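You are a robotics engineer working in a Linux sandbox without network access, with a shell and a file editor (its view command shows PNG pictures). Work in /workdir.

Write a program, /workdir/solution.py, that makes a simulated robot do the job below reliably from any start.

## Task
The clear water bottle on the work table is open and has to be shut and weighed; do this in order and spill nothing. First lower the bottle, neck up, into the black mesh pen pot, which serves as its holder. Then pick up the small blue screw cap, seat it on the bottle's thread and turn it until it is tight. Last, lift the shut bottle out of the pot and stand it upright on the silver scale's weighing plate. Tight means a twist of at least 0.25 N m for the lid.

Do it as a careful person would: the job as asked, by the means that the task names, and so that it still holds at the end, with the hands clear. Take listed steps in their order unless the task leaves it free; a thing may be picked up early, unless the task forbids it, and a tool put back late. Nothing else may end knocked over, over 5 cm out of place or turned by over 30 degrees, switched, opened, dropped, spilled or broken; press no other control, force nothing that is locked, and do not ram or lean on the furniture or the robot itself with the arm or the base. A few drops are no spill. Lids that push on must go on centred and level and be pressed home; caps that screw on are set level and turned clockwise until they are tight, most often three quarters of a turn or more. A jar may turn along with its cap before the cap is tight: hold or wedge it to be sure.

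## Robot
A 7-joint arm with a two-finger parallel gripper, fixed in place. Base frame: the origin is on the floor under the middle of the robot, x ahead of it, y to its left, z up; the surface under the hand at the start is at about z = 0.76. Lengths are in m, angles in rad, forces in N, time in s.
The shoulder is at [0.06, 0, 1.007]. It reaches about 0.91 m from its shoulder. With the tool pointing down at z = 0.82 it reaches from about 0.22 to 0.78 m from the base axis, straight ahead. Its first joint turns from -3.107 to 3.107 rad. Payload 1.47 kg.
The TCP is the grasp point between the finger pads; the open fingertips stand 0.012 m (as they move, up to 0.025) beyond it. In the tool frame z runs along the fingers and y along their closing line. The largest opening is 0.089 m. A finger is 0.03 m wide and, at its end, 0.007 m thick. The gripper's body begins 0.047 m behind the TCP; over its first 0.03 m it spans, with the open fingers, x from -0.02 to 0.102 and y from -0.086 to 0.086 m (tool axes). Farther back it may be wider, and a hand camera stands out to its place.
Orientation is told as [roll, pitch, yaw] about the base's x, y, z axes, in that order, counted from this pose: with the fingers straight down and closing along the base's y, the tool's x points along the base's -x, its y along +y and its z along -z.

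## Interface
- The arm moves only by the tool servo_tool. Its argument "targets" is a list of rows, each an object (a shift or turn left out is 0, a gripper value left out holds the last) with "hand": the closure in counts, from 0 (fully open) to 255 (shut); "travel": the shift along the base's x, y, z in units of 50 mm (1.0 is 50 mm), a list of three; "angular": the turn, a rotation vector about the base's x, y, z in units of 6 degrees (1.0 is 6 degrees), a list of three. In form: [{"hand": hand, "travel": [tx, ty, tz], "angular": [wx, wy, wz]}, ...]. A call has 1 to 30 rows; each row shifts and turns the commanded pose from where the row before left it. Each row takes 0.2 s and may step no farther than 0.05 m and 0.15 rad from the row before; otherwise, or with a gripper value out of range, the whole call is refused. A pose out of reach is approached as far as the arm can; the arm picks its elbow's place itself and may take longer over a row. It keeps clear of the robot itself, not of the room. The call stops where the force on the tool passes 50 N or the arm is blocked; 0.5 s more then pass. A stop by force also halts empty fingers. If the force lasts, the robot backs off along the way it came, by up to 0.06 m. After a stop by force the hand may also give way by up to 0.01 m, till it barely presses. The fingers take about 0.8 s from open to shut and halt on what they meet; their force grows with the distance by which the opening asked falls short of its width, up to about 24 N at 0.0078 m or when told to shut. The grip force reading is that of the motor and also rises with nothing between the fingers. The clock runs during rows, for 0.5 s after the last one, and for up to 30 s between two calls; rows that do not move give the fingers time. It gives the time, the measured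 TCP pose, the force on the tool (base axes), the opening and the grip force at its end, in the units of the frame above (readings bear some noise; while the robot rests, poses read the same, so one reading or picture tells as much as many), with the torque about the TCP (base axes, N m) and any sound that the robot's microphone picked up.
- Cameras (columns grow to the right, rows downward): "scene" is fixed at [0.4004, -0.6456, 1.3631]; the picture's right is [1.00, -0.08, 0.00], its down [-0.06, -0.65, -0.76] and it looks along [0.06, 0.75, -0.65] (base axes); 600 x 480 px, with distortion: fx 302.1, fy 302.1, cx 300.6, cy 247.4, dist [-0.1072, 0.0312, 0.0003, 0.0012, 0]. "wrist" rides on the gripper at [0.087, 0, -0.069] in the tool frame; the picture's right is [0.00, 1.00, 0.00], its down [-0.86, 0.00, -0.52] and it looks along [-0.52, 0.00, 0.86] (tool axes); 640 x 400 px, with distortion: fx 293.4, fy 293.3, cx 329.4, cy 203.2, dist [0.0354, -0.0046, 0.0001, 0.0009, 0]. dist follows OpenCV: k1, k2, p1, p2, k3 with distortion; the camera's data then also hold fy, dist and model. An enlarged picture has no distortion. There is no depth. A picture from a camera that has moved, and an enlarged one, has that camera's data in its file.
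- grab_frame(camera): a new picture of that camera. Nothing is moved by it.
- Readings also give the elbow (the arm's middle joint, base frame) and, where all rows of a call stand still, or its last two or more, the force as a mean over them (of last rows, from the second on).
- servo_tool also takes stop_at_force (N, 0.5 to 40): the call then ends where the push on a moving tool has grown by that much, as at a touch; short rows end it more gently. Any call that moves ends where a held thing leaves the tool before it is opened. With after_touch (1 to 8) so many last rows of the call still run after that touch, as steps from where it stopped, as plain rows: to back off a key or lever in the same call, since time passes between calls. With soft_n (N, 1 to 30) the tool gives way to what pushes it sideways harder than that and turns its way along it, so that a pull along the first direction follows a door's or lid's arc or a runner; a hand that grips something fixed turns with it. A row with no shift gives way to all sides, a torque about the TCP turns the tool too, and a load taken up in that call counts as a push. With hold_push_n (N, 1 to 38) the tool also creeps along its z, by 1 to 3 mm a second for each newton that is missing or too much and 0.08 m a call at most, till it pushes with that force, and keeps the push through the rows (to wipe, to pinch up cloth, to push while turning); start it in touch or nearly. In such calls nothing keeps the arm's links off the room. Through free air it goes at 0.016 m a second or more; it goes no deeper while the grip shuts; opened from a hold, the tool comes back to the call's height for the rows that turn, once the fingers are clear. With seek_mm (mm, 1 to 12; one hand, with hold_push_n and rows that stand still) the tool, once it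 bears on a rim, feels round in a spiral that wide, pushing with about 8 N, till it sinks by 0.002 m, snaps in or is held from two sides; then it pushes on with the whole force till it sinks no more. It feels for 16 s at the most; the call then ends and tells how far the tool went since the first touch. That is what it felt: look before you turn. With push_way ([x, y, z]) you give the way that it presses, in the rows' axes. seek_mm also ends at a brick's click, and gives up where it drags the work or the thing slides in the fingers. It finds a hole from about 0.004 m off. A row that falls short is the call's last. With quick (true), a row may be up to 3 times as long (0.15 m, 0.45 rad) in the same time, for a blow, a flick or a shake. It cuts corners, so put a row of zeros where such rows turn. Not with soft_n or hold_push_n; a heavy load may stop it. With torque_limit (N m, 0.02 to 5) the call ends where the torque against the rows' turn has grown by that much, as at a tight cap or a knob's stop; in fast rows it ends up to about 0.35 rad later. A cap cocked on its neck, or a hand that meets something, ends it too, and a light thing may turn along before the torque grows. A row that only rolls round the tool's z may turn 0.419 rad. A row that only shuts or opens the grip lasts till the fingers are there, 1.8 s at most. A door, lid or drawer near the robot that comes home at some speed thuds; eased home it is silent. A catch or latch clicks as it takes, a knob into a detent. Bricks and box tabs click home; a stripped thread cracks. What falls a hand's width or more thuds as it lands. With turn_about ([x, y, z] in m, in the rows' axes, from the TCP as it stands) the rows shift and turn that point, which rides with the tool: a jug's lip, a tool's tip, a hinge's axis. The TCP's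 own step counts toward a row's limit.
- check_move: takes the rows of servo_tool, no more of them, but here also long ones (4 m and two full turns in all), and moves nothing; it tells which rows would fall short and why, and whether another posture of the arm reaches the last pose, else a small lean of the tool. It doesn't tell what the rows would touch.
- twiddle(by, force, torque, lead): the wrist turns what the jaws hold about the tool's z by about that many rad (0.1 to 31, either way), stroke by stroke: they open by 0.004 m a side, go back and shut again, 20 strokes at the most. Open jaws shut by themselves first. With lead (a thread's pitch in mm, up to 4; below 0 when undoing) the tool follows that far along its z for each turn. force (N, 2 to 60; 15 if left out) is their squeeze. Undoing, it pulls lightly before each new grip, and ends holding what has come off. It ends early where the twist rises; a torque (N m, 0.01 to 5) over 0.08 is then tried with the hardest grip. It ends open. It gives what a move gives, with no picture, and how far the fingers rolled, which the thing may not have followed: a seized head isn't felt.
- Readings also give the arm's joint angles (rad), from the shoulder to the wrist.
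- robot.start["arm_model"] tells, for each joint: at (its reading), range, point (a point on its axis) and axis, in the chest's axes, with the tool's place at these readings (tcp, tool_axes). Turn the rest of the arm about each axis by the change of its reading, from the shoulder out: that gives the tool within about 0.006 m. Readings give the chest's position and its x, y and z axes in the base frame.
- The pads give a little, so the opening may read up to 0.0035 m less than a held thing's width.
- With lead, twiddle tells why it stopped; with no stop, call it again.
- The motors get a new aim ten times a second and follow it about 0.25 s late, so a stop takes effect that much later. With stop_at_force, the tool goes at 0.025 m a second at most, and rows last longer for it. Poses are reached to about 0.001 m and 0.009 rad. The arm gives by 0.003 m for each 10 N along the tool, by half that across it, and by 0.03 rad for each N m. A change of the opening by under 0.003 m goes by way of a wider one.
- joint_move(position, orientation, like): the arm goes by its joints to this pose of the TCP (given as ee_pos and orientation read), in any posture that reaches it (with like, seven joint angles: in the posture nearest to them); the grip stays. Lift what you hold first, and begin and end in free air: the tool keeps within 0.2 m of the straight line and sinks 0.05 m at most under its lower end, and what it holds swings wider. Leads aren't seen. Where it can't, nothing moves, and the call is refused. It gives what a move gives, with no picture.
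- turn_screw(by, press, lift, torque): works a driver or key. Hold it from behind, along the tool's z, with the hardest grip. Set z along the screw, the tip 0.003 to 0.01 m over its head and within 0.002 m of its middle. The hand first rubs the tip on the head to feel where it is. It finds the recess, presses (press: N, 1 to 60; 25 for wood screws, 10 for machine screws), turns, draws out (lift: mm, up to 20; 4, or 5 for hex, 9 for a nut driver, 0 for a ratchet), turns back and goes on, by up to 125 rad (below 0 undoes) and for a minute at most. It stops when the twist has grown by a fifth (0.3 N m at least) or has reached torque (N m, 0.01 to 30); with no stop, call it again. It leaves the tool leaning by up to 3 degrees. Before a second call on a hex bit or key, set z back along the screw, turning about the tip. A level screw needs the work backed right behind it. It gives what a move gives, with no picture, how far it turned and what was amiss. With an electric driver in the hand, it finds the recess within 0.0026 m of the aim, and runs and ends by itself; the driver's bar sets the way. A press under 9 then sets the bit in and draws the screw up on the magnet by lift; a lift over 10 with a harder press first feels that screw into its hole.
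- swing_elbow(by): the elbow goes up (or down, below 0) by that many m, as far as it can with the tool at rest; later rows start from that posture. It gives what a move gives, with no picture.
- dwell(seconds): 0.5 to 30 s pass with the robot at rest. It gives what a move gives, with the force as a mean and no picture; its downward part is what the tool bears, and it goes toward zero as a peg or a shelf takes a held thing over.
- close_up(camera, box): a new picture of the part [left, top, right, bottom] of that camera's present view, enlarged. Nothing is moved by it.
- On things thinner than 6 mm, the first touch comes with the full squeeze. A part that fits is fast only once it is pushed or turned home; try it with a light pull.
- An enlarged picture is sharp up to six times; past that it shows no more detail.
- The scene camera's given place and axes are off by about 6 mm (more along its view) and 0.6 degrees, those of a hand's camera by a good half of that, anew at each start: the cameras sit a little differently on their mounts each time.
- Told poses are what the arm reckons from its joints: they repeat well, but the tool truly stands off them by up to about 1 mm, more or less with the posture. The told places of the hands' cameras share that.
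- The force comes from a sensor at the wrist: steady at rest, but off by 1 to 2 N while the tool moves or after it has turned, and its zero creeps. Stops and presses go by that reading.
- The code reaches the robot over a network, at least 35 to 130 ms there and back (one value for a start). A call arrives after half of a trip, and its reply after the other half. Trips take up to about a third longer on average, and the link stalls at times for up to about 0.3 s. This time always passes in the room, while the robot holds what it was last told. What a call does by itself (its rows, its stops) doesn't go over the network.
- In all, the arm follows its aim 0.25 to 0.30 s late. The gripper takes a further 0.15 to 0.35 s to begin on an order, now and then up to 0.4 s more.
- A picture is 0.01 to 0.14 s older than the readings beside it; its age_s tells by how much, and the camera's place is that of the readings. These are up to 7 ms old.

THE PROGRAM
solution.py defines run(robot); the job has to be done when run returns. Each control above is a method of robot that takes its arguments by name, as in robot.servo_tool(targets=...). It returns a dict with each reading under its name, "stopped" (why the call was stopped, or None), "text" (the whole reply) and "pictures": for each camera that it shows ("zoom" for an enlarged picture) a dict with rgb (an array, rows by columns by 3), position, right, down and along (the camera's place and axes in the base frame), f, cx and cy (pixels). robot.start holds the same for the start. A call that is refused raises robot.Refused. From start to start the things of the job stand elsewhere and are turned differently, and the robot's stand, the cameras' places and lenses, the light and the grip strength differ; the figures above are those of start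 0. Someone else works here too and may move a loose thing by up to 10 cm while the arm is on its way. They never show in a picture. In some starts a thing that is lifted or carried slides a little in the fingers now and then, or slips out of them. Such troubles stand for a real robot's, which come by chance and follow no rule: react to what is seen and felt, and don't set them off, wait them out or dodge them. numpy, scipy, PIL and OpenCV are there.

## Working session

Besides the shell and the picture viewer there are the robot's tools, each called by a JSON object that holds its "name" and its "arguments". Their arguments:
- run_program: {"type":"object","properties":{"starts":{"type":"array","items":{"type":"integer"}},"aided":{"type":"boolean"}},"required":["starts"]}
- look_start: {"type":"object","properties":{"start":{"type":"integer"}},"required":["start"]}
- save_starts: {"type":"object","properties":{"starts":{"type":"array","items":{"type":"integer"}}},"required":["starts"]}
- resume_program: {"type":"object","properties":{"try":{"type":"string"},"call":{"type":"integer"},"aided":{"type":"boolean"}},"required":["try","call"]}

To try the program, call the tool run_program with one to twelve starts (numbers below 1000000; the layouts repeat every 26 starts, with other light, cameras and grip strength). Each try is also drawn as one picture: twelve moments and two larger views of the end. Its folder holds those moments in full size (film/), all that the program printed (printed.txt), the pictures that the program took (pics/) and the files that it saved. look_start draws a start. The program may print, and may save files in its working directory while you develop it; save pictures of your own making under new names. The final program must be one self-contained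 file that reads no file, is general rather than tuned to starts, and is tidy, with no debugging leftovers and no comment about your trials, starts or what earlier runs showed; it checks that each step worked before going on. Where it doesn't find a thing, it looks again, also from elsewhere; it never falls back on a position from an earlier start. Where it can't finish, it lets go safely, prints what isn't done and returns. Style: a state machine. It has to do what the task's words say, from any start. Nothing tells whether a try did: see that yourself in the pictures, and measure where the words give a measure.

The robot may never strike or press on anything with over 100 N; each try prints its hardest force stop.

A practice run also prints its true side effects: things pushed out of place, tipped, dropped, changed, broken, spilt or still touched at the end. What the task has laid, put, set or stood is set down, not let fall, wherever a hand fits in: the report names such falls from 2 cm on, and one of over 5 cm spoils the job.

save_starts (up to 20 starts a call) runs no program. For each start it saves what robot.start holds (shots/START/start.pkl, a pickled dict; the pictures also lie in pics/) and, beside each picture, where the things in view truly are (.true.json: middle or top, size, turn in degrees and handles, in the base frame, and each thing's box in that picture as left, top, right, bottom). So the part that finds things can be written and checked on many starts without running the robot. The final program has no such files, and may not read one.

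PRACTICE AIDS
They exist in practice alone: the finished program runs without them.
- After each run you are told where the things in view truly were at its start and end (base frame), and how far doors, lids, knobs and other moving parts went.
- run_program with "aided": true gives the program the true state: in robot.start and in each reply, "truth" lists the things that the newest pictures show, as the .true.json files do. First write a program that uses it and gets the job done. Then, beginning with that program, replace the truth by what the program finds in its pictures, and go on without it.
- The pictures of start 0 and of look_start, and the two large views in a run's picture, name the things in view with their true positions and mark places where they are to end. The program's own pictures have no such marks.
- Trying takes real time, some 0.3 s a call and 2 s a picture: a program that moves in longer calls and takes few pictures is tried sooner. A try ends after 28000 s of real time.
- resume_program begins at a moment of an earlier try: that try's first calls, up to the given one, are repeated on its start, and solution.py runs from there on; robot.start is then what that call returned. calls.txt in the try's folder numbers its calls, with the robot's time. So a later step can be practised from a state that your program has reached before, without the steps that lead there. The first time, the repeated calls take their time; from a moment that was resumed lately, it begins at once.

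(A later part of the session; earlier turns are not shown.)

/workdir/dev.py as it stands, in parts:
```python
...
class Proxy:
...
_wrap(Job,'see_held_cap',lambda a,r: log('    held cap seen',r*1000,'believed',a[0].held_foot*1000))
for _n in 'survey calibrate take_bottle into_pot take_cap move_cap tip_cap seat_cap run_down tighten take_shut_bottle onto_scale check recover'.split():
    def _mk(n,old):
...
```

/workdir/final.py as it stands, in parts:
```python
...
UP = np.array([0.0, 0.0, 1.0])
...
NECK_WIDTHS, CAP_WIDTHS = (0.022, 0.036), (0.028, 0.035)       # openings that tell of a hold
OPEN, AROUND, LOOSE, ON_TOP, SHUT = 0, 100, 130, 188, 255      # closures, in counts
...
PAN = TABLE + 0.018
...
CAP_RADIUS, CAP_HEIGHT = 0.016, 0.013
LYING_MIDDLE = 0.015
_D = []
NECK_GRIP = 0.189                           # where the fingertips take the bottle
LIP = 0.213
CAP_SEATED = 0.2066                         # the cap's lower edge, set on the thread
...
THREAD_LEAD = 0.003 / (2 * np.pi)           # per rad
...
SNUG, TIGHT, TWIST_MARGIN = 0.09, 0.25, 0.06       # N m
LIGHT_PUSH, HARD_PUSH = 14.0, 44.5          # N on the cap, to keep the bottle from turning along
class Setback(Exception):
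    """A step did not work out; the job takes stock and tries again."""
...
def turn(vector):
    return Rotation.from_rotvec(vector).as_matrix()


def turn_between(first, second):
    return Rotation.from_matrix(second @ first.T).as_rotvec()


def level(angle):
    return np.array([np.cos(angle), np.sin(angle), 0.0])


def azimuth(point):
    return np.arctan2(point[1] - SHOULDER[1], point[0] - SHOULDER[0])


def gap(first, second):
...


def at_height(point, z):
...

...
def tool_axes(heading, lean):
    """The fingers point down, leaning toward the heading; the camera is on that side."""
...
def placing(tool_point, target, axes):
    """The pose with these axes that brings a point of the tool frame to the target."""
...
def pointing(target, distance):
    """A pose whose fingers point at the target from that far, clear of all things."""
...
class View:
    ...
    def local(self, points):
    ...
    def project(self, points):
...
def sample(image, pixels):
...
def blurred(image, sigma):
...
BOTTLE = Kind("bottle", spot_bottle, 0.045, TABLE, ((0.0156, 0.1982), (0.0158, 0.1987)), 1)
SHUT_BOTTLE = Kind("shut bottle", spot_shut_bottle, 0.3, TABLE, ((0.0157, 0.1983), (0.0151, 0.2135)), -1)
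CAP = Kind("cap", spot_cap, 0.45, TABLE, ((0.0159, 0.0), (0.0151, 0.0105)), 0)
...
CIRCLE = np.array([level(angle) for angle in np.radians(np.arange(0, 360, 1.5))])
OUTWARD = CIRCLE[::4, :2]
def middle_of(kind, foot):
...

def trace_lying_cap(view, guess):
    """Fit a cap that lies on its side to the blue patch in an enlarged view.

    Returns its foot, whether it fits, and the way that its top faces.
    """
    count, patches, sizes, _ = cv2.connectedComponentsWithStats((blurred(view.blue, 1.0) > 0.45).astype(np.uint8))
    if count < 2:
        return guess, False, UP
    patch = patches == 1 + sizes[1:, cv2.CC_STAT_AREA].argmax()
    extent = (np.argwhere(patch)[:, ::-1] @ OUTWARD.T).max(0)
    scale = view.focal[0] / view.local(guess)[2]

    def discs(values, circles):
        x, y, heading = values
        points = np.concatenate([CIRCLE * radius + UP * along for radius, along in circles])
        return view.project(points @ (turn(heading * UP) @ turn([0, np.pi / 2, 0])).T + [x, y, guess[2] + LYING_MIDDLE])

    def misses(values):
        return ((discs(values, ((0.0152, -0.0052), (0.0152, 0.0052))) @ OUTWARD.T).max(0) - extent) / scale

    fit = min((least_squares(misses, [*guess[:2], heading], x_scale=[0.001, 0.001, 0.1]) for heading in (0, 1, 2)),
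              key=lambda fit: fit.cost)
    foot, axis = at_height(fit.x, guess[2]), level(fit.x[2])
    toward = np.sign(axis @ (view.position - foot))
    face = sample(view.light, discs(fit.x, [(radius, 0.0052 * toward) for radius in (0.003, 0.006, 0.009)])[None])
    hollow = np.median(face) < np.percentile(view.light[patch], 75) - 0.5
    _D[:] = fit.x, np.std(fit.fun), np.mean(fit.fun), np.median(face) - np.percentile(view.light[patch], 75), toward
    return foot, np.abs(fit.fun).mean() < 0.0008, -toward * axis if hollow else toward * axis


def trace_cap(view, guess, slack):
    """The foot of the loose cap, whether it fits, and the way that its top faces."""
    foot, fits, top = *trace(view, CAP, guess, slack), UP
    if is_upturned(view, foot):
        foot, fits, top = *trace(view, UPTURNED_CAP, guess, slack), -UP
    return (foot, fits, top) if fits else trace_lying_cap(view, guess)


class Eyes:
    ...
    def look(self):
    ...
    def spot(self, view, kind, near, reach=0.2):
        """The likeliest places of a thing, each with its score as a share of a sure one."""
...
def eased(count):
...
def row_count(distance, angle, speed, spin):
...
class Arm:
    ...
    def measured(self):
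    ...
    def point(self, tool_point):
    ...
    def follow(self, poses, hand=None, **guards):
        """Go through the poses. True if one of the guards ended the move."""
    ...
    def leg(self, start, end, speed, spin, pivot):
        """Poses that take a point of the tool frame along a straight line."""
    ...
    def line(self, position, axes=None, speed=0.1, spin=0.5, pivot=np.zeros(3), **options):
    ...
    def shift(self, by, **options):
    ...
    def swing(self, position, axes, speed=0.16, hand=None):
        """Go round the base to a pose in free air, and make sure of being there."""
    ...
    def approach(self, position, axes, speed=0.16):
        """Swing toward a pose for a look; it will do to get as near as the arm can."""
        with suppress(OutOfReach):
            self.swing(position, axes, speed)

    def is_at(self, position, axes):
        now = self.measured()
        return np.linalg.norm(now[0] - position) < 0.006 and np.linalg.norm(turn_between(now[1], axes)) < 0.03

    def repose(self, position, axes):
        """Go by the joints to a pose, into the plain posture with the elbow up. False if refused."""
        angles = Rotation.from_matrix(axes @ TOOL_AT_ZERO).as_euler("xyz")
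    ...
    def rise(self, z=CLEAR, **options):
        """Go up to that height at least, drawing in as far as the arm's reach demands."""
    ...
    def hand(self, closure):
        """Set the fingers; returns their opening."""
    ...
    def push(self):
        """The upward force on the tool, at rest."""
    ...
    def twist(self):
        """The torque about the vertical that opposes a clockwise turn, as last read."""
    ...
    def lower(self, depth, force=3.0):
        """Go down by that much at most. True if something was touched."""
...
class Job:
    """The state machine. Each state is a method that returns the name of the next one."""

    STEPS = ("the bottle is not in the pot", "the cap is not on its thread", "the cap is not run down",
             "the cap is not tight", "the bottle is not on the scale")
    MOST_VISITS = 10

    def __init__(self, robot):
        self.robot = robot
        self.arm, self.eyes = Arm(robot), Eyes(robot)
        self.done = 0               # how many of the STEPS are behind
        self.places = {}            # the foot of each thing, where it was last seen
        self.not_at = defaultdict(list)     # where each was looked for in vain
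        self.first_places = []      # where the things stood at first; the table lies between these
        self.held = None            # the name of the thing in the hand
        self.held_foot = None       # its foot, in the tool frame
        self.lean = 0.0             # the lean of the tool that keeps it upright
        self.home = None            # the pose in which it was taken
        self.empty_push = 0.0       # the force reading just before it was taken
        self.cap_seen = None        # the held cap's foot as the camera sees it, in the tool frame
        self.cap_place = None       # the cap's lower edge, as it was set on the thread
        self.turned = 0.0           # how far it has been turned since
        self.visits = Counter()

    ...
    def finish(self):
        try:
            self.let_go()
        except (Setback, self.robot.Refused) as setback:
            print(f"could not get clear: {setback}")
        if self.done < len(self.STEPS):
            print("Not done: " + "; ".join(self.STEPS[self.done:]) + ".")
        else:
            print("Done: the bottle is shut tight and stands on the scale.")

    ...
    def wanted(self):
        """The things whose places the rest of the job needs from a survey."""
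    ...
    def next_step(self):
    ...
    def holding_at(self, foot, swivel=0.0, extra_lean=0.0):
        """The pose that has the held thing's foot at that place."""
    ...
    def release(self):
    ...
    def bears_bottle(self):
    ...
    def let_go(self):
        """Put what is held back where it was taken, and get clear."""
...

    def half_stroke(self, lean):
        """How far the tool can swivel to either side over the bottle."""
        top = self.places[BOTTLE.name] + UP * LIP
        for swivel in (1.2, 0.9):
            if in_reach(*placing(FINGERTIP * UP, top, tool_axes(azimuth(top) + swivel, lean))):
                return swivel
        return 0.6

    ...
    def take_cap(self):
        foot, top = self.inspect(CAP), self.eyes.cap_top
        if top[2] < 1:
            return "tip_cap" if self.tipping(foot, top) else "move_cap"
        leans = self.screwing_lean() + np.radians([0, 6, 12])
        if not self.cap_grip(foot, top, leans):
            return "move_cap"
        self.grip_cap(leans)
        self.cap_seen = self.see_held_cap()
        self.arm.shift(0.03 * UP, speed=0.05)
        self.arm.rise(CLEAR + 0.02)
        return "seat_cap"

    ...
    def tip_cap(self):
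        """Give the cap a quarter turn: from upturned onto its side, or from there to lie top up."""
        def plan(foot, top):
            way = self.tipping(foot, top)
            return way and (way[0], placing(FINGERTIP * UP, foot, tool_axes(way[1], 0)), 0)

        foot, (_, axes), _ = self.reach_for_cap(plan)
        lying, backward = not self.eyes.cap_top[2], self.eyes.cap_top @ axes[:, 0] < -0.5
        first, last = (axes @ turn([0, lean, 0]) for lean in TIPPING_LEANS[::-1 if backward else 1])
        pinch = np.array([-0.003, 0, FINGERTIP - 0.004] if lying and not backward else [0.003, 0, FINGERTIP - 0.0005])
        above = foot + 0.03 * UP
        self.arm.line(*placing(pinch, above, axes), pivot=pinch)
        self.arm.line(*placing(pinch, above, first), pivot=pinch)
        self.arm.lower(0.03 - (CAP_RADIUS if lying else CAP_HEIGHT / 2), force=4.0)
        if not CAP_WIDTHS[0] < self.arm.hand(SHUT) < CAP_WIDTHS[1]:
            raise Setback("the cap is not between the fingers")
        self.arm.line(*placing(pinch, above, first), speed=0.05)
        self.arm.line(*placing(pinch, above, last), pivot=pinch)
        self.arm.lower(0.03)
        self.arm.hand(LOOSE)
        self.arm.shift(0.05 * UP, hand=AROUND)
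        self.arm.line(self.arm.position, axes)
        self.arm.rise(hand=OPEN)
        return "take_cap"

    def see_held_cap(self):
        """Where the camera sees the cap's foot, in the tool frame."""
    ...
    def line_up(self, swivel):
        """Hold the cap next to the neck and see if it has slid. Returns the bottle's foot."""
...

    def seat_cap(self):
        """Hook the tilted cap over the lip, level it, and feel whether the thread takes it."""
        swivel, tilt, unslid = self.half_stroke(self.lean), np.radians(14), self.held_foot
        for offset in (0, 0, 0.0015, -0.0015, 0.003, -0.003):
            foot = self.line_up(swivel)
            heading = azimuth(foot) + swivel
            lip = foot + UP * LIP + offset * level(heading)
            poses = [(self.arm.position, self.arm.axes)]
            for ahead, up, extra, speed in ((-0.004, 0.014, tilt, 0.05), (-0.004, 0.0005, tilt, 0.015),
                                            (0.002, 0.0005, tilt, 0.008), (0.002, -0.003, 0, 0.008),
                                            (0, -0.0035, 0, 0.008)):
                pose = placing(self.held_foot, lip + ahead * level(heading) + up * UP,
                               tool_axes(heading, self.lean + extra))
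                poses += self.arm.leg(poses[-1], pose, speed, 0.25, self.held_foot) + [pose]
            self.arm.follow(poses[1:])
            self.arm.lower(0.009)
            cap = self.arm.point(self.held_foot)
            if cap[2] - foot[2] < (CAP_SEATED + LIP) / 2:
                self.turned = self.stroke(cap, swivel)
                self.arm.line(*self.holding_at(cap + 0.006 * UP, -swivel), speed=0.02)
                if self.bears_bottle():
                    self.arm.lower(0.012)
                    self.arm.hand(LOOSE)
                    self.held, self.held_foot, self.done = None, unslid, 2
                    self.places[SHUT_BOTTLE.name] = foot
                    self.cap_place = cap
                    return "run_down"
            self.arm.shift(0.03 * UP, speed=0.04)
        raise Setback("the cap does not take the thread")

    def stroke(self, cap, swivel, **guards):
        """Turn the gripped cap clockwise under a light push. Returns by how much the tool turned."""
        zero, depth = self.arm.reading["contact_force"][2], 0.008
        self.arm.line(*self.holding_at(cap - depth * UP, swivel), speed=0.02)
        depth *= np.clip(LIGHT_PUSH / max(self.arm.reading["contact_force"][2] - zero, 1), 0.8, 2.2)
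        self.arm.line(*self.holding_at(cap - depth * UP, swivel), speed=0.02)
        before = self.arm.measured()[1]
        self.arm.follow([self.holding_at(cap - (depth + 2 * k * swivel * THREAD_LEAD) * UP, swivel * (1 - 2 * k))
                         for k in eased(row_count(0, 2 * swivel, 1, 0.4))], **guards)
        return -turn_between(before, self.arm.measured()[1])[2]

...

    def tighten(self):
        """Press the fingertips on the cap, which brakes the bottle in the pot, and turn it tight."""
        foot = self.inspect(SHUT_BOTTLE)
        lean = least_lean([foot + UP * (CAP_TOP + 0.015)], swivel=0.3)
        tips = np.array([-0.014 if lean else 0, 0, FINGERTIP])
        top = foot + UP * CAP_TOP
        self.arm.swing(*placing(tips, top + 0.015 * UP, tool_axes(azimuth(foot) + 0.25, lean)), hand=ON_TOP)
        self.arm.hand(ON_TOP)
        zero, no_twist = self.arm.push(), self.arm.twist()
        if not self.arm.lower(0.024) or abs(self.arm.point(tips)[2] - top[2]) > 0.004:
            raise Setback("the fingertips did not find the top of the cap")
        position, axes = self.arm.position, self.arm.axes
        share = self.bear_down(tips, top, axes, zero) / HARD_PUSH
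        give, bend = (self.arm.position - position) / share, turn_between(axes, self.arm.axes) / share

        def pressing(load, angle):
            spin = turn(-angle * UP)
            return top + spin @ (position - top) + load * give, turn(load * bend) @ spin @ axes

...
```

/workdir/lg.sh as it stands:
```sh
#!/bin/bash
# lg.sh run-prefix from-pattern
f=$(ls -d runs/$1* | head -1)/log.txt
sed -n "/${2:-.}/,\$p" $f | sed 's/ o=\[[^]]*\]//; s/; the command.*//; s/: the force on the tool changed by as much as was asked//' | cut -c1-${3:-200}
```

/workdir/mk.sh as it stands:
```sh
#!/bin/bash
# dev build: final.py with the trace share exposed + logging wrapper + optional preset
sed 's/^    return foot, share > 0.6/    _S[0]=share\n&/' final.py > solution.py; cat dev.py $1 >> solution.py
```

```bash
cd /workdir; cat > edit2.py <<'E'
s=open('final.py').read()
def rep(a,b,n=1):
    global s
    assert s.count(a)==n,(s.count(a),a)
    s=s.replace(a,b)

a=s.index('def trace_lying_cap('); b=s.index('def trace_cap(')
s=s[:a]+'''def trace_lying_cap(view, guess):
    """Fit a cap that lies on its side to the blue patch in an enlarged view; returns as trace_cap does."""
    count, patches, sizes, _ = cv2.connectedComponentsWithStats((blurred(view.blue, 1.0) > 0.45).astype(np.uint8))
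    if count < 2:
        return guess, False, UP
    patch = patches == 1 + sizes[1:, cv2.CC_STAT_AREA].argmax()
    extent = (np.argwhere(patch)[:, ::-1] @ OUTWARD.T).max(0)
    scale, radius, half = view.focal[0] / view.local(guess)[2], 0.0154, 0.0054

    def pixels(pose, circles):
        points = np.concatenate([CIRCLE * size + UP * along for size, along in circles])
        axes = turn(pose[2] * UP) @ turn([0, np.pi / 2, 0])
        return view.project(points @ axes.T + at_height(pose, guess[2] + radius))

    def misses(pose):
        return ((pixels(pose, ((radius, -half), (radius, half))) @ OUTWARD.T).max(0) - extent) / scale

    fits = [least_squares(misses, [*guess[:2], heading], x_scale=[0.001, 0.001, 0.1]) for heading in (0, 1, 2)]
    fit = min(fits, key=lambda fit: fit.cost)
    foot, axis = at_height(fit.x, guess[2]), level(fit.x[2])
    near = np.copysign(1, axis @ (view.position - foot))
    near_face = sample(view.light, pixels(fit.x, [(size, near * half) for size in (0.003, 0.006, 0.009)])[None])
    hollow = np.median(near_face) < np.percentile(view.light[patch], 75) - 0.4
    return foot, np.abs(fit.fun).mean() < 0.001, axis * (-near if hollow else near)


'''+s[b:]
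rep('''LYING_MIDDLE = 0.015
_D = []
''','')
rep('''        self.arm.lower(0.03 - (CAP_RADIUS if lying else CAP_HEIGHT / 2), force=4.0)
''','''        with suppress(OutOfReach):
            self.arm.lower(0.03 - (CAP_RADIUS if lying else CAP_HEIGHT / 2), force=4.0)
''')
rep('''        self.arm.line(*placing(pinch, above, last), pivot=pinch)
        self.arm.lower(0.03)
        self.arm.hand(LOOSE)
        self.arm.shift(0.05 * UP, hand=AROUND)
        self.arm.line(self.arm.position, axes)
        self.arm.rise(hand=OPEN)
        return "take_cap"
''','''        with suppress(OutOfReach):
            self.arm.line(*placing(pinch, above, last), pivot=pinch)
        with suppress(OutOfReach):
            self.arm.lower(0.03)
        self.arm.hand(LOOSE)
        self.arm.shift(0.05 * UP, hand=AROUND)
        self.arm.line(self.arm.position, axes)
        return "recover"
''')

a=s.index('    def seat_cap(self):'); b=s.index('    def tighten(self):')
s=s[:a]+'''    def seat_cap(self):
        """Hook the tilted cap over the lip, level it, and feel whether it sinks onto the neck."""
        swivel, tilt = self.half_stroke(), np.radians(14)
        foot = self.line_up(swivel)
        heading = azimuth(foot) + swivel
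        offset = (0, 0, 0, 0.0015, -0.0015, 0.003, -0.003)[self.visits["seat_cap"] % 7]
        lip = foot + UP * LIP + offset * level(heading)
        poses = [(self.arm.position, self.arm.axes)]
        for ahead, up, extra, speed in ((-0.004, 0.014, tilt, 0.05), (-0.004, 0.0005, tilt, 0.015),
                                        (0.002, 0.0005, tilt, 0.008), (0.002, -0.003, 0, 0.008),
                                        (0, -0.0035, 0, 0.008)):
            pose = placing(self.held_foot, lip + ahead * level(heading) + up * UP,
                           tool_axes(heading, self.lean + extra))
            poses += self.arm.leg(poses[-1], pose, speed, 0.25, self.held_foot) + [pose]
        self.arm.follow(poses[1:])
        self.arm.lower(0.009)
        self.cap_place = self.arm.point(self.held_foot)
        if self.cap_place[2] - foot[2] > (CAP_SEATED + LIP) / 2:
            self.arm.shift(0.03 * UP, speed=0.04)
            return "seat_cap"
        self.held = None
        return "start_thread"

    def cap_is_on_neck(self):
        foot = self.places[BOTTLE.name]
        self.arm.approach(*pointing(middle_of(SHUT_BOTTLE, foot), 0.13))
        return any(score > 1 and gap(seen, foot) < 0.015
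                   for score, seen in self.eyes.spot(self.eyes.look(), SHUT_BOTTLE, foot))

    def stroke(self, **guards):
        """Grip the cap, turn it clockwise under a light push, and loosen the fingers. True if a guard ended it."""
        swivel, cap, depth = self.half_stroke(), self.cap_place, 0.008
        self.arm.line(*self.holding_at(cap, swivel), pivot=self.held_foot)
        if not CAP_WIDTHS[0] < self.arm.hand(SHUT) < CAP_WIDTHS[1]:
            raise Setback("the cap is not between the fingers")
        zero = self.arm.reading["contact_force"][2]
        self.arm.line(*self.holding_at(cap - depth * UP, swivel), speed=0.02)
        depth *= np.clip(LIGHT_PUSH / max(self.arm.reading["contact_force"][2] - zero, 1), 0.8, 2.2)
        self.arm.line(*self.holding_at(cap - depth * UP, swivel), speed=0.02)
        before = self.arm.measured()[1]
        ended = self.arm.follow(
            [self.holding_at(cap - (depth + 2 * k * swivel * THREAD_LEAD) * UP, swivel * (1 - 2 * k))
             for k in eased(row_count(0, 2 * swivel, 1, 0.4))], **guards)
        self.turned -= turn_between(before, self.arm.measured()[1])[2]
        self.cap_place = at_height(cap, self.arm.point(self.held_foot)[2])
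        self.arm.line(*placing(self.held_foot, self.cap_place, self.arm.axes), speed=0.02)
        self.arm.hand(LOOSE)
        return ended

    def start_thread(self):
        """Give the seated cap a first turn, and feel whether the bottle then hangs from it."""
        self.stroke(torque_limit=2 * SNUG)
        self.empty_push = self.arm.push()
        self.arm.hand(SHUT)
        self.arm.shift(0.006 * UP, speed=0.02)
        if not self.bears_bottle():
            self.held, self.turned = CAP.name, 0.0
            self.arm.shift(0.03 * UP, speed=0.04)
            return "seat_cap"
        self.arm.lower(0.012)
        self.arm.hand(LOOSE)
        self.held_foot, self.done = self.held_foot - self.slide, 2
        self.places[SHUT_BOTTLE.name] = self.places[BOTTLE.name]
        return "run_down"

    def run_down(self):
        """Run the cap down its thread, stroke by stroke, till it is snug."""
        for _ in range(10):
            snug = self.stroke(torque_limit=SNUG)
            if self.turned > 6.3 or (snug and self.turned > 4.1):
                break
        self.release()
        self.done = 3
        return "tighten"

'''+s[b:]
rep('''    def half_stroke(self, lean):''','''    def half_stroke(self):''')
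rep('''tool_axes(azimuth(top) + swivel, lean))):
                return swivel''','''tool_axes(azimuth(top) + swivel, self.lean))):
                return swivel''')
rep('''        seen = self.see_held_cap()
        if np.linalg.norm(seen - self.cap_seen) > 0.001:
            self.held_foot, self.cap_seen = self.held_foot + seen - self.cap_seen, seen
''','''        more = self.see_held_cap() - self.cap_seen - self.slide
        if np.linalg.norm(more) > 0.001:
            self.held_foot, self.slide = self.held_foot + more, self.slide + more
''')
rep('''        self.cap_seen = self.see_held_cap()
''','''        self.cap_seen, self.slide = self.see_held_cap(), np.zeros(3)
''')
rep('''        self.cap_seen = None        # the held cap's foot as the camera sees it, in the tool frame
''','''        self.cap_seen = None        # the cap's foot as the camera saw it at the grip, in the tool frame
        self.slide = None           # how far it has slid in the fingers since
''')
rep('''        self.let_go()
        return "survey" if self.wanted() else self.next_step()
''','''        self.let_go()
        if self.done == 1 and self.visits["seat_cap"] and self.cap_is_on_neck():
            self.cap_place = self.places[BOTTLE.name] + UP * CAP_SEATED
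            self.arm.swing(*self.holding_at(self.cap_place + 0.04 * UP, self.half_stroke()), hand=AROUND)
            return "start_thread"
        return "survey" if self.wanted() else self.next_step()
''')
rep('''MOST_VISITS = 10''','''MOST_VISITS = 14''')
open('final.py','w').write(s)
d=open('dev.py').read()
d=d.replace('tip_cap seat_cap','tip_cap seat_cap start_thread').replace(",r,_D))",",r))")
open('dev.py','w').write(d)
E
python edit2.py; ./mk.sh; python -c "import solution"; grep -n "torque_limit" runs/034_start104/log.txt | cut -c1-250; grep -h -B3 -A3 "servo n30" runs/034_start104/log.txt | cut -c1-200 | head
```

```text
102:  82 servo n30 {'torque_limit': 0.09} t=116 p=[ 0.6329 -0.1119  0.9946] o=[-0.003  0.005  2.161] F=[-0.4  0.2 -0.2] T=[-0.08  0.09 -0.02] w=0.0312 g=27.6 stopped in row 25: the torque grew by the amount asked; the commanded pose is now the measur
124:  103 servo n21 {'torque_limit': 0.32} t=147 p=[ 0.6333 -0.1098  1.0054] o=[0.005 0.002 2.82 ] F=[-0.3  0.2  2.7] T=[0.01 0.07 0.02] w=0.0237 g=0.6 stopped in row 10: the torque grew by the amount asked; the commanded pose is now the measured one
  70 servo n2 {'stop_at_force': 3.0} t=86 p=[ 0.6322 -0.1111  0.9969] o=[-0.003  0.002 -2.135] F=[-0.5 -0.1  0.8] T=[ 0.02 -0.01  0.01] w=0.0317 g=27.4 stopped in row 2: the force on the tool changed 
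  71 servo n3  t=87 p=[ 0.6327 -0.1114  0.9967] o=[-0.003  0.002 -2.133] F=[-2.5  0.1 10.9] T=[0.18 0.35 0.04] w=0.0317 g=28.1
  72 servo n2  t=88 p=[ 0.6328 -0.1113  0.9966] o=[-0.001  0.002 -2.135] F=[-2.5  0.1 14.9] T=[0.16 0.42 0.02] w=0.0317 g=28.0
  73 servo n30  t=95 p=[ 0.6319 -0.1119  0.9951] o=[-0.002  0.005  1.751] F=[-0.7  0.1 11.5] T=[-0.14  0.27  0.02] w=0.0317 g=28.1
  74 servo n5  t=96 p=[ 0.6305 -0.1115  1.002 ] o=[ 0.002 -0.003  1.749] F=[-0.5 -0.2 -4.5] T=[ 0.03 -0.06 -0.01] w=0.0317 g=27.9
  75 dwell n0  t=98 p=[ 0.6307 -0.1111  1.0026] o=[ 0.    -0.003  1.75 ] F=[-0.1 -0.4 -4.4] T=[ 0.05 -0.01  0.  ] w=0.0317 g=28.0
  76 servo n2 {'stop_at_force': 3.0} t=99 p=[ 0.6309 -0.1109  0.9955] o=[ 0.002 -0.003  1.75 ] F=[-0.3  0.4 -0.3] T=[-0.04  0.07  0.  ] w=0.0317 g=28.0 stopped in row 2: the force on the tool changed 
--
  79 servo n1  t=108 p=[ 0.632  -0.1105  0.9958] o=[ 0.002 -0.002 -2.136] F=[-0.7  0.3  0.3] T=[ 0.   -0.03  0.01] w=0.0312 g=28.1
  80 servo n3  t=109 p=[ 0.6325 -0.1103  0.9956] o=[ 0.    -0.002 -2.135] F=[-2.3  0.7 11.3] T=[0.1  0.37 0.03] w=0.0312 g=28.2
```

```bash
cd /workdir; for f in runs/034_start*/log.txt runs/030_start*/log.txt; do sed -n '/STATE tighten/,/STATE take_shut/p' $f | grep -E "dwell" | sed 's/.*F=//; s/ w=.*//' | tr '\n' '|' | cut -c1-220; echo; done; ./lg.sh 034_start111 'STATE tighten' 200 | head -24
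```

```text
[0.1 0.1 0.1] T=[-0.02  0.01  0.01]|[ 0.5 -0.6 26.4] T=[ 0.   -0.05  0.  ]|[ 0.3 -0.2 25. ] T=[ 0.   -0.07  0.  ]|

[-0.3 -0.1  0.5] T=[-0.01 -0.04 -0.01]|[ 1.   1.  26.9] T=[-0.02  0.02  0.  ]|[ 0.4  0.3 27.4] T=[0.01 0.04 0.03]|

[-0.1 -0.3  0.9] T=[ 0.03 -0.02  0.01]|[ 0.6  0.1 26.3] T=[0.01 0.   0.  ]|[ 0.3  0.5 26.7] T=[-0.01  0.03  0.  ]|

[-0.1  0.   0.1] T=[ 0.   -0.01  0.  ]|[-0.4 -0.2 25.7] T=[-0.06  0.03  0.  ]|[ 0.2 -0.1 26.4] T=[-0.05  0.04  0.02]|

[-0.2  0.2 -0.1] T=[-0.03 -0.04  0.  ]|[ 0.1 -0.2 24.9] T=[0.02 0.26 0.  ]|[ 0.2 -0.8 25. ] T=[0.09 0.3  0.01]|

[ 0.1 -0.1  0.2] T=[0.01 0.02 0.  ]|[-0.4  0.3 25.2] T=[-0.22  0.25 -0.01]|[-0.6 -0.1 24.1] T=[-0.06  0.48 -0.01]|


[0.  0.  0.2] T=[ 0.    0.   -0.01]|[-2.   0.2 26.1] T=[-0.32 -0.03 -0.03]|[-1.1  0.5 25.8] T=[-0.22  0.08  0.  ]|

[0.1 0.  0.1] T=[ 0.01  0.   -0.01]|[ 0.5  0.3 26.4] T=[0.02 0.03 0.  ]|[ 0.5 -0.6 26.4] T=[-0.03  0.06  0.02]|

[-0.1  0.1 -0.1] T=[ 0.01 -0.03  0.01]|[-0.5  1.6 25. ] T=[0.01 0.02 0.  ]|[ 0.5  0.5 25.3] T=[-0.01 -0.07  0.02]|


[-0.1 -0.1 -0.2] T=[ 0.01 -0.02 -0.01]|[-0.6  0.  26.1] T=[ 0.01 -0.03 -0.01]|

[ 0.2 -0.4  0.1] T=[ 0.07  0.03 -0.01]|[ 1.1 -0.4 25.4] T=[-0.06 -0.03  0.  ]|[-0.1  0.2  0.1] T=[-0.03 -0.02  0.  ]|[ 0.1 -0.3 25.8] T=[-0.01  0.1  -0.01]|


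[-0.2  0.1 -0.3] T=[-0.01 -0.05 -0.01]|[-2.4  0.9 24.4] T=[-0.28  0.16 -0.03]|

[ 0.  -0.6  0.2] T=[0.09 0.   0.  ]|[ 0.3  0.  24.9] T=[-0.09 -0.08  0.01]|

[-1.   0.5 -0.8] T=[-0.08 -0.14  0.  ]|[ 0.1  1.1 24.2] T=[0.08 0.04 0.  ]|

[-0.4  0.9  0.3] T=[-0.13 -0.05  0.01]|[-0.4  0.6 25.9] T=[0.   0.02 0.01]|

[-0.2 -0.2  0.7] T=[ 0.04 -0.03  0.  ]|[ 0.2  0.3 25.9] T=[ 0.   -0.05 -0.01]|

[-0.3 -0.7 -0.2] T=[ 0.11 -0.05  0.01]|[ 0.5  0.2 26.9] T=[ 0.03  0.04 -0.01]|

[ 0.1 -0.2  0.1] T=[0.03 0.02 0.  ]|[-1.1  1.1 25.2] T=[0.05 0.07 0.01]|

[-0.1  0.1 -0.1] T=[ 0.   -0.01  0.  ]|[-0.5 -0.2 24.5] T=[-0.07  0.   -0.03]|


STATE tighten
  91 servo n7  t=129 p=[0.0839 0.6468 1.0975] F=[-0.3 -0.3  0.4] T=[ 0.04 -0.03 -0.01] w=0.0883 g=0.1
    spot shut bottle 2.62@[0.08  0.671] 0.38@[-0.098  0.557]
    trace shut bottle guess [0.0801 0.6707 0.764 ] -> [0.0811 0.6704 0.764 ] share 1.00 0.88
  94 servo n3  t=131 p=[0.079  0.6818 1.0218] F=[-0.1  0.1  0. ] T=[ 0.   -0.01 -0.01] w=0.0236 g=0.1
  95 servo n1  t=132 p=[0.0789 0.6818 1.0217] F=[-0.1  0.1  0.2] T=[-0.02 -0.01  0.  ] w=0.0236 g=0.1
  96 dwell n0  t=133 p=[0.079  0.6818 1.0217] F=[0.  0.  0.2] T=[ 0.    0.   -0.01] w=0.0236 g=0.1
  97 servo n3 {'stop_at_force': 3.0} t=135 p=[0.079  0.6818 1.0064] F=[ 0.1 -0.3  0.8] T=[ 0.01 -0.01  0.01] w=0.0236 g=0.0 stopped in row 3
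  98 servo n3  t=136 p=[0.0787 0.6817 1.0061] F=[ 0.2 -0.5  9.9] T=[-0.1  -0.01  0.  ] w=0.0244 g=0.9
  99 servo n3  t=137 p=[0.0787 0.6818 1.0057] F=[ 0.3 -0.7 18.3] T=[-0.21 -0.08  0.  ] w=0.0248 g=1.8
  100 servo n2  t=138 p=[0.0789 0.6822 1.0057] F=[ 0.2 -0.7 25.5] T=[-0.3  -0.12  0.01] w=0.024 g=18.2
  101 servo n2  t=140 p=[0.0773 0.6813 1.005 ] F=[-0.7  0.4 24.7] T=[-0.3  -0.04  0.  ] w=0.0248 g=3.9
  102 servo n2  t=141 p=[0.078  0.6819 1.0048] F=[-1.6 -0.3 26.5] T=[-0.31 -0.04 -0.03] w=0.0248 g=4.3
  103 servo n2  t=142 p=[0.0783 0.6814 1.0049] F=[-2.2  0.3 26. ] T=[-0.33 -0.03 -0.07] w=0.0248 g=3.6
  104 dwell n0  t=143 p=[0.0784 0.6812 1.0048] F=[-2.   0.2 26.1] T=[-0.32 -0.03 -0.03] w=0.0248 g=4.3
  105 servo n26  t=149 p=[0.0837 0.6821 1.0049] F=[-1.2  0.6 25.8] T=[-0.23  0.07  0.01] w=0.0244 g=4.4
  106 dwell n0  t=150 p=[0.0837 0.6821 1.0049] F=[-1.1  0.5 25.8] T=[-0.22  0.08  0.  ] w=0.0244 g=4.5
  107 servo n21 {'torque_limit': 0.3} t=153 p=[0.0836 0.6823 1.0057] F=[ 0.2 -0.2  3.7] T=[-0.04  0.01  0.  ] w=0.0223 g=0.1 stopped in row 10: the torque grew by the amount asked
  108 servo n2  t=154 p=[0.0837 0.6824 1.0156] F=[ 0.1  0.3 -0.1] T=[-0.04  0.01  0.  ] w=0.0232 g=0.1
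  109 servo n2  t=156 p=[0.0831 0.6725 1.0281] F=[-0.1  0.2  0.1] T=[-0.03 -0.02  0.01] w=0.0883 g=0.0
STATE take_shut_bottle
  110 servo n3  t=157 p=[0.0804 0.6489 1.096 ] F=[-0.1  0.2  0. ] T=[-0.03 -0.01  0.01] w=0.0883 g=0.1
    spot shut bottle 2.62@[0.083 0.67 ] 0.40@[-0.101  0.558]
    trace shut bottle guess [0.0831 0.6704 0.764 ] -> [0.083  0.6709 0.7641] share 1.00 0.90
```

```bash
cd /workdir; python - <<'E'
s=open('final.py').read()
a='''        self.arm.swing(*placing(tips, top + 0.015 * UP, tool_axes(azimuth(foot) + 0.25, lean)), hand=ON_TOP)
        self.arm.hand(ON_TOP)
        zero, no_twist = self.arm.push(), self.arm.twist()
        if not self.arm.lower(0.024) or'''
b='''        self.arm.swing(*placing(tips, top + 0.015 * UP, tool_axes(azimuth(foot) + 0.25, lean)), hand=ON_TOP)
        self.arm.hand(ON_TOP)
        self.arm.lower(0.008)
        zero, no_twist = self.arm.push(), self.arm.twist()
        if not self.arm.lower(0.016) or'''
assert a in s
open('final.py','w').write(s.replace(a,b))
E
./mk.sh; cat summ.py
```

```text
import sys,glob,re,numpy as np
def wrap(a): return (a+180)%360-180
for R in sorted(sum([glob.glob(f'runs/{p}*') for p in sys.argv[1:]],[]),key=lambda r:(r.split('_')[0],int(r.split('start')[1]))):
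    try: L=open(R+'/log.txt').read().split('\n')
    except Exception: continue
    T={};first={};st='';states=[];rel={};pr=[];fmax=0;t=0;tot=None;last=None;moves=[];low={}
    for l in L:
        if l.startswith('STATE'):
            st=l.split()[1]; states.append(st)
            if st=='take_shut_bottle' and 'tight' not in rel and tot is not None: rel['tight']=tot
            if st=='tighten' and 'run' not in rel and tot is not None: rel['run']=tot
            if st=='take_cap': tot=last=None
        elif l.startswith('PRINT'): pr.append(re.sub(r'; the comm.*|stopped in row \d+: ','',l[6:]))
        elif 'TRUE' in l:
            for n,p,y,ti in re.findall(r'(bottle|en pot|lid|le pan) (\[[^]]*\]) y(\S+) t(\S+)',l):
                p=np.array(eval(p)); 
                if n in T and n in('en pot','le pan') and np.linalg.norm(p-T[n][0])>0.012: moves.append(f'{n[-3:]} moved {np.linalg.norm(p-T[n][0])*1000:.0f} in {st}')
                if n in T and n in('bottle','lid') and np.linalg.norm((p-T[n][0])[:2])>0.012 and abs(p[2]-T[n][0][2])<0.002 and p[2]<(0.868 if n=='bottle' else 0.77): moves.append(f'{n} moved {np.linalg.norm(p-T[n][0])*1000:.0f} in {st}')
                T[n]=(p,float(y),ti); first.setdefault(n,T[n])
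            if st in('seat_cap','run_down','tighten','recover','take_shut_bottle') and 'lid' in T and np.linalg.norm(T['lid'][0][:2]-T['bottle'][0][:2])<0.005 and 0.97<T['lid'][0][2]<0.99:
                r=T['lid'][1]-T['bottle'][1]
                if tot is None: tot=0
                else: tot+=(last-r+60)%360-60
                last=r
        m=re.search(r' t=(\d+) .*F=\[([^]]*)\]',l)
        if m: t=int(m[1]); fmax=max(fmax,np.linalg.norm([float(x) for x in m[2].split()]))
    s=int(R.split('start')[1]); out=f'{R[5:8]} {s:6d} L{s%26:2d} t={t} F={fmax:.0f}'
    if 'bottle' in T and 'le pan' in T and 'en pot' in T:
        out+=f" turn {rel.get('run',0):.0f}+{rel.get('tight',0)-rel.get('run',0):.0f} pot {np.linalg.norm(T['en pot'][0]-first['en pot'][0])*1000:.0f}mm {wrap(T['en pot'][1]-first['en pot'][1]):.0f}° pan {np.round((T['bottle'][0]-T['le pan'][0])*1000).astype(int)} t{T['bottle'][2]}"
    n={k:states.count(k) for k in set(states) if states.count(k)>1 and k not in('survey','recover')}
    seats=sum(1 for l in L if 'held cap seen' in l)-states.count('take_cap')
    print(out,f'seats {seats}',n or '',*moves,'|',' / '.join(p[:70] for p in pr if not p.startswith('Done')),'' if pr and pr[-1].startswith('Done') else 'FAILED')
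```

{"name": "run_program", "arguments": {"starts": [99,102,110], "aided": true}}

```text
start 99: the program ran to its end; ended at 354 s after 263 calls; force stops 0; side effects: none; picture: runs/036_start99/film.png
truly, at the start (base frame, m): water bottle middle [0.018, 0.618, 0.866], turned 145.0 degrees; pen pot middle [0.159, 0.603, 0.809], turned -29.0 degrees; kitchen scale pan top [0.38, 0.429, 0.778], turned 0.0 degrees; kraft box lid lip middle [-0.18, 0.658, 0.824], turned to 79.0 degrees (shut 90.0, open 0.0); kraft box left lip tab middle [-0.267, 0.674, 0.821], turned to 90.0 degrees (shut 90.0, open 0.0); kraft box front wall middle [-0.18, 0.664, 0.801], turned to 90.5 degrees (shut 90.0, open 0.0); kraft box lid middle [-0.18, 0.72, 0.843], turned to 90.6 degrees (shut 90.0, open 0.0); kraft box left lid flap middle [-0.272, 0.72, 0.827], turned to 77.0 degrees (shut 90.0, open 0.0)
truly, at the end (base frame, m): water bottle middle [0.376, 0.43, 0.884], turned 79.0 degrees; pen pot middle [0.158, 0.605, 0.809], turned -33.0 degrees; lid middle [0.376, 0.43, 0.988], turned -102.0 degrees; kitchen scale middle [0.38, 0.411, 0.769], turned 0.0 degrees; kitchen scale tare button middle [0.435, 0.325, 0.779], slid to -0.0 (shut 0.0, open 0.002); top blank left front flap middle [0.638, 0.556, 0.783], turned to -0.0 degrees (shut 90.0, open 0.0); eleventh blank left front flap middle [0.63, 0.557, 0.775], turned to -0.0 degrees (shut 90.0, open 0.0); nineteenth blank left front flap middle [0.623, 0.557, 0.769], turned to -0.0 degrees (shut 90.0, open 0.0); twenty-ninth blank left front flap middle [0.617, 0.548, 0.761], turned to 0.0 degrees (shut 90.0, open 0.0); twenty-sixth blank left front flap middle [0.616, 0.556, 0.763], turned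 to 0.0 degrees (shut 90.0, open 0.0); fifteenth blank left front flap middle [0.628, 0.558, 0.772], turned to -0.0 degrees (shut 90.0, open 0.0); twenty-second blank left front flap middle [0.62, 0.558, 0.767], turned to -0.0 degrees (shut 90.0, open 0.0)
truly, parts that move: kraft box lid lip turns from 90 (shut) to 0 (open) degrees: 79 at the start, 79 to 79 on the way, 79 at the end; kraft box left lip tab turns from 90 (shut) to 0 (open) degrees: 90 at the start, 90 to 90 on the way, 90 at the end; kraft box front wall turns from 90 (shut) to 0 (open) degrees: 90.5 at the start, 90.5 to 90.5 on the way, 90.5 at the end; kraft box lid turns from 90 (shut) to 0 (open) degrees: 90.6 at the start, 90.6 to 90.6 on the way, 90.6 at the end; kraft box left lid flap turns from 90 (shut) to 0 (open) degrees: 77 at the start, 77 to 77 on the way, 77 at the end; kraft box right lip tab turns from 90 (shut) to 0 (open) degrees: 90 at the start, 90 to 90 on the way, 90 at the end; kraft box right lid flap turns from 90 (shut) to 0 (open) degrees: 77 at the start, 77 to 77 on the way, 77 at the end; kraft box right side wall turns from 90 (shut) to 0 (open) degrees: 90 at the start, 90 to 90 on the way, 90 at the end
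take_cap: stopped in row 7: the held thing left the tool; the commanded pose is now the measured one
seat_cap: stopped in row 12: the held thing left the tool; the commanded pose is now the measured one
take_cap: stopped in row 10: the held thing left the tool; the commanded pose is now the measured one
Done: the bottle is shut tight and stands on the scale.

start 102: the program ran to its end; ended at 186 s after 134 calls; force stops 0; side effects: none; picture: runs/036_start102/film.png
truly, at the start (base frame, m): water bottle middle [-0.006, 0.55, 0.866], turned 2.0 degrees; pen pot middle [0.192, 0.595, 0.809], turned -11.0 degrees; kitchen scale pan top [0.38, 0.412, 0.778], turned 0.0 degrees; kitchen scale middle [0.38, 0.394, 0.769], turned 0.0 degrees; lid middle [0.1, 0.324, 0.766], turned 0.0 degrees; kitchen scale tare button middle [0.435, 0.308, 0.779], slid to -0.0 (shut 0.0, open 0.002)
truly, at the end (base frame, m): water bottle middle [0.379, 0.414, 0.884], turned -65.0 degrees; pen pot middle [0.193, 0.596, 0.809], turned -13.0 degrees; lid middle [0.379, 0.414, 0.988], turned 128.0 degrees; kitchen scale middle [0.38, 0.394, 0.769], turned 0.0 degrees; kitchen scale tare button middle [0.435, 0.308, 0.779], slid to -0.0 (shut 0.0, open 0.002)
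truly, parts that move: kitchen scale tare button slides from 0 (shut) to 2 (open) mm: -0 at the start, -0 to -0 on the way, -0 at the end; kraft box right lip tab turns from 90 (shut) to 0 (open) degrees: 90 at the start, 90 to 90 on the way, 90 at the end; kraft box right lid flap turns from 90 (shut) to 0 (open) degrees: 77 at the start, 77 to 77 on the way, 77 at the end; kraft box lid lip turns from 90 (shut) to 0 (open) degrees: 79 at the start, 79 to 79 on the way, 79 at the end; kraft box right side wall turns from 90 (shut) to 0 (open) degrees: 90 at the start, 90 to 90 on the way, 90 at the end; kraft box lid turns from 90 (shut) to 0 (open) degrees: 90.6 at the start, 90.6 to 90.6 on the way, 90.6 at the end; kraft box front wall turns from 90 (shut) to 0 (open) degrees: 90.5 at the start, 90.5 to 90.5 on the way, 90.5 at the end; kraft box left lid flap turns from 90 (shut) to 0 (open) degrees: 77 at the start, 77 to 77 on the way, 77 at the end
Done: the bottle is shut tight and stands on the scale.

start 110: the program ran to its end; ended at 179 s after 134 calls; force stops 0; side effects: none; picture: runs/036_start110/film.png
truly, at the start (base frame, m): water bottle middle [0.171, 0.519, 0.866], turned -112.0 degrees; pen pot middle [-0.001, 0.528, 0.809], turned -147.0 degrees; kitchen scale pan top [0.38, 0.413, 0.778], turned 0.0 degrees; lid middle [0.1, 0.325, 0.766], turned 0.0 degrees; kitchen scale middle [0.38, 0.395, 0.769], turned 0.0 degrees; kitchen scale tare button middle [0.435, 0.309, 0.779], slid to -0.0 (shut 0.0, open 0.002)
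truly, at the end (base frame, m): water bottle middle [0.377, 0.415, 0.884], turned -152.0 degrees; pen pot middle [-0.002, 0.53, 0.809], turned -151.0 degrees; lid middle [0.377, 0.415, 0.988], turned 124.0 degrees; kitchen scale middle [0.38, 0.395, 0.769], turned 0.0 degrees; kitchen scale tare button middle [0.435, 0.309, 0.779], slid to -0.0 (shut 0.0, open 0.002); top blank left front flap middle [0.638, 0.556, 0.783], turned to -0.0 degrees (shut 90.0, open 0.0); eleventh blank left front flap middle [0.63, 0.557, 0.775], turned to -0.0 degrees (shut 90.0, open 0.0); twenty-ninth blank left front flap middle [0.617, 0.548, 0.761], turned to 0.0 degrees (shut 90.0, open 0.0); nineteenth blank left front flap middle [0.623, 0.557, 0.769], turned to -0.0 degrees (shut 90.0, open 0.0); twenty-sixth blank left front flap middle [0.616, 0.556, 0.763], turned to 0.0 degrees (shut 90.0, open 0.0)
truly, parts that move: kitchen scale tare button slides from 0 (shut) to 2 (open) mm: -0 at the start, -0 to -0 on the way, -0 at the end; kraft box right lip tab turns from 90 (shut) to 0 (open) degrees: 90 at the start, 90 to 90 on the way, 90 at the end; kraft box right lid flap turns from 90 (shut) to 0 (open) degrees: 77 at the start, 77 to 77 on the way, 77 at the end; kraft box right side wall turns from 90 (shut) to 0 (open) degrees: 90 at the start, 90 to 90 on the way, 90 at the end; kraft box right front flap turns from 90 (shut) to 0 (open) degrees: 90 at the start, 90 to 90 on the way, 90 at the end; kraft box right back flap turns from 90 (shut) to 0 (open) degrees: 94 at the start, 94 to 94 on the way, 94 at the end; kraft box lid lip turns from 90 (shut) to 0 (open) degrees: 79 at the start, 79 to 79 on the way, 79 at the end; kraft box lid turns from 90 (shut)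 to 0 (open) degrees: 90.6 at the start, 90.6 to 90.6 on the way, 90.6 at the end
Done: the bottle is shut tight and stands on the scale.
```

```bash
cd /workdir; sed -i "s/if st in('seat_cap','run_down'/if st in('seat_cap','start_thread','run_down'/" summ.py; python summ.py 036; grep -E "STATE|PRINT|TRUE.*lid" runs/036_start99/log.txt | sed 's/.*\(lid \[[^]]*\] y[^ ]* t[^ ]*\).*/\1/' | tr '\n' ' ' | cut -c1-2500; echo; ./lg.sh 036_start110 'STATE start_thread' 180 | grep -v TRUE | head -16
cat > preset102c.py <<'E'

def run(robot):
    j=Job(Proxy(robot)); j.done=1
    j.eyes.mount=np.array([0.3772,2.9892,-0.4623,0.332,-1.198,-0.6118])/1000; j.eyes.calibrated=True
    j.places={'bottle':np.array([0.1926,0.5965,0.764]),'pot':np.array([0.1922,0.5944,0.76]),'scale':np.array([0.38,0.412,PAN]),'cap':np.array([0.1,0.324,0.76])}
    j.first_places=[np.array([-0.006,0.55,0.76]),j.places['pot'],np.array([0.1,0.324,0.76]),j.places['scale']]
    j.run()
E
./mk.sh preset102c.py
```

```text
036     99 L21 t=354 F=27 turn 249+11 pot 2mm -4° pan [ -4   1 106] t0 seats -1 {'take_cap': 6, 'tip_cap': 2, 'seat_cap': 2} | take_cap: the held thing left the tool / seat_cap: the held thing left the tool / take_cap: the held thing left the tool 
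036    102 L24 t=186 F=26 turn 248+13 pot 1mm -2° pan [ -1   2 106] t0 seats 1  |  
036    110 L 6 t=179 F=26 turn 248+13 pot 2mm -4° pan [ -3   2 106] t0 seats 1  |  
STATE survey STATE calibrate lid [0.1, 0.341, 0.766] y0.0 t0 STATE take_bottle STATE into_pot STATE take_cap lid [0.099, 0.341, 0.767] y0.0 t0 lid [0.1, 0.341, 0.796] y0.0 t0 lid [0.097, 0.356, 0.766] y2.0 t0 PRINT take_cap: stopped in row 7: the held thing left the tool; the commanded pose is now the measured one STATE recover STATE survey STATE take_cap lid [0.096, 0.356, 0.767] y2.0 t0 lid [0.096, 0.356, 0.797] y2.0 t0 lid [0.096, 0.355, 1.03] y2.0 t0 STATE seat_cap lid [0.129, 0.467, 0.766] y-17.0 t180 PRINT seat_cap: stopped in row 12: the held thing left the tool; the commanded pose is now the measured one STATE recover STATE survey STATE take_cap STATE tip_cap lid [0.129, 0.467, 0.767] y-18.0 t180 lid [0.129, 0.467, 0.79] y-18.0 t180 lid [0.128, 0.469, 0.789] y24.0 t100 lid [0.129, 0.469, 0.777] y24.0 t100 lid [0.13, 0.466, 0.776] y37.0 t90 STATE recover STATE survey STATE take_cap STATE tip_cap lid [0.129, 0.465, 0.776] y37.0 t89 lid [0.129, 0.465, 0.791] y37.0 t89 lid [0.129, 0.466, 0.789] y96.0 t9 lid [0.13, 0.466, 0.772] y96.0 t10 lid [0.131, 0.467, 0.766] y99.0 t0 STATE recover STATE survey STATE take_cap lid [0.13, 0.467, 0.767] y99.0 t0 lid [0.13, 0.466, 0.797] y99.0 t0 lid [0.134, 0.468, 0.766] y100.0 t0 PRINT take_cap: stopped in row 10: the held thing left the tool; the commanded pose is now the measured one STATE recover STATE survey STATE take_cap lid [0.133, 0.469, 0.767] y99.0 t0 lid [0.134, 0.469, 0.796] y99.0 t0 lid [0.134, 0.469, 1.03] y99.0 t0 STATE seat_cap lid [0.196, 0.582, 1.006] y-149.0 t0 lid [0.157, 0.604, 0.981] y-149.0 t1 lid [0.158, 0.604, 0.977] y-149.0 t0 STATE start_thread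 lid [0.159, 0.605, 0.977] y-149.0 t0 lid [0.158, 0.605, 0.977] y-149.0 t0 lid [0.157, 0.607, 0.975] y73.0 t0 lid [0.156, 0.606, 0.976] y73.0 t0 lid [0.155, 0.606, 0.975] y73.0 t0 lid [0.156, 0.606, 0.979] y73.0 t0 lid [0.156, 0.606, 0.98] y73.0 t0 lid [0.156, 0.606, 0.976] y73.0 t0 lid [0.156, 0.607, 0.975] y73.0 t0 STATE run_down lid [0.155, 0.606, 0.976] y73.0 t0 lid [0.155, 0.606, 0.975] y73.0 t0 lid [0.155, 0.607, 0.975] y73.0 t0 lid [0.158, 0.609, 0.974] y-55.0 t0 lid [0.159, 0.607, 0.974] y-55.0 t0 lid [0.158, 0.609, 0.974] y-55.0 t0 STATE tighten lid [0.157, 0.609, 0.974] y-55.0 t0 lid [0.157, 0.61, 0.974] y-55.0 t0 lid [0.157, 0.609, 0.974] y-54.0 t0 lid [0.156, 0.609, 0.974] y-75.0 t0 lid [0.157, 0.61, 0.974] y-76.0 t0 lid [0.156, 0.608, 0.974] y-76.0 t0 STATE take_shut_bottle lid [0.155, 0.609, 0.974] y-76.0 t0 lid [0.155, 0.608, 0.988] y-7

STATE start_thread
  67 servo n2  t=82 p=[-0.0019  0.5301  0.9973] F=[-0.4 -0.2  0.5] T=[-0.04 -0.01  0.  ] w=0.0311 g=24.9
  68 servo n1  t=82 p=[-0.0019  0.5301  0.9973] F=[-0.3 -0.1  0.2] T=[-0.05  0.    0.  ] w=0.0311 g=24.4
  69 servo n3  t=84 p=[-0.0024  0.531   0.9974] F=[ 0.1 -2.2 12.2] T=[-0.38 -0.11 -0.03] w=0.0311 g=25.1
  70 servo n2  t=85 p=[-0.0024  0.5307  0.9974] F=[ 0.1 -1.9 13. ] T=[-0.39  0.04 -0.01] w=0.0311 g=24.7
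  71 servo n30 {'torque_limit': 0.18} t=92 p=[-0.0008  0.5327  0.9957] F=[ 0.7  0.1 13.2] T=[-0.46 -0.12 -0.01] w=0.0311 g=24.5
  72 servo n3  t=93 p=[-0.0002  0.5313  0.9959] F=[0.9 2.1 0.7] T=[-0.19 -0.07  0.  ] w=0.0311 g=25.0
  73 servo n1  t=94 p=[-0.0009  0.5315  0.997 ] F=[0.4 1.9 2.3] T=[-0.21  0.1   0.  ] w=0.0437 g=0.0
  74 dwell n0  t=95 p=[-0.001   0.5314  0.9969] F=[0.3 1.9 2.4] T=[-0.22  0.09  0.  ] w=0.0437 g=0.0
  75 servo n1  t=97 p=[-0.001   0.5315  0.9969] F=[0.2 2.3 2.6] T=[-0.21  0.1  -0.01] w=0.0311 g=25.1
  76 servo n2  t=98 p=[-0.0006  0.5309  1.001 ] F=[ 0.7  1.3 -2.2] T=[-0.18  0.11 -0.02] w=0.0311 g=24.8
  77 dwell n0  t=99 p=[-0.0006  0.531   1.0018] F=[ 0.4  1.8 -2. ] T=[-0.2   0.08  0.  ] w=0.0311 g=25.1
  78 servo n2 {'stop_at_force': 3.0} t=100 p=[-0.0007  0.5313  0.997 ] F=[ 0.  -0.3 -0.3] T=[-0.13 -0.05  0.  ] w=0.0311 g=25.5 stopped in row 2
  79 servo n1  t=101 p=[-0.0007  0.5313  0.9971] F=[0.2 0.  0.1] T=[0.   0.03 0.01] w=0.0437 g=0.0
STATE run_down
  80 servo n25  t=107 p=[-0.0019  0.5301  0.9954] F=[-0.2 -1.9 -2.3] T=[ 0.23 -0.07  0.  ] w=0.0437 g=0.0
```

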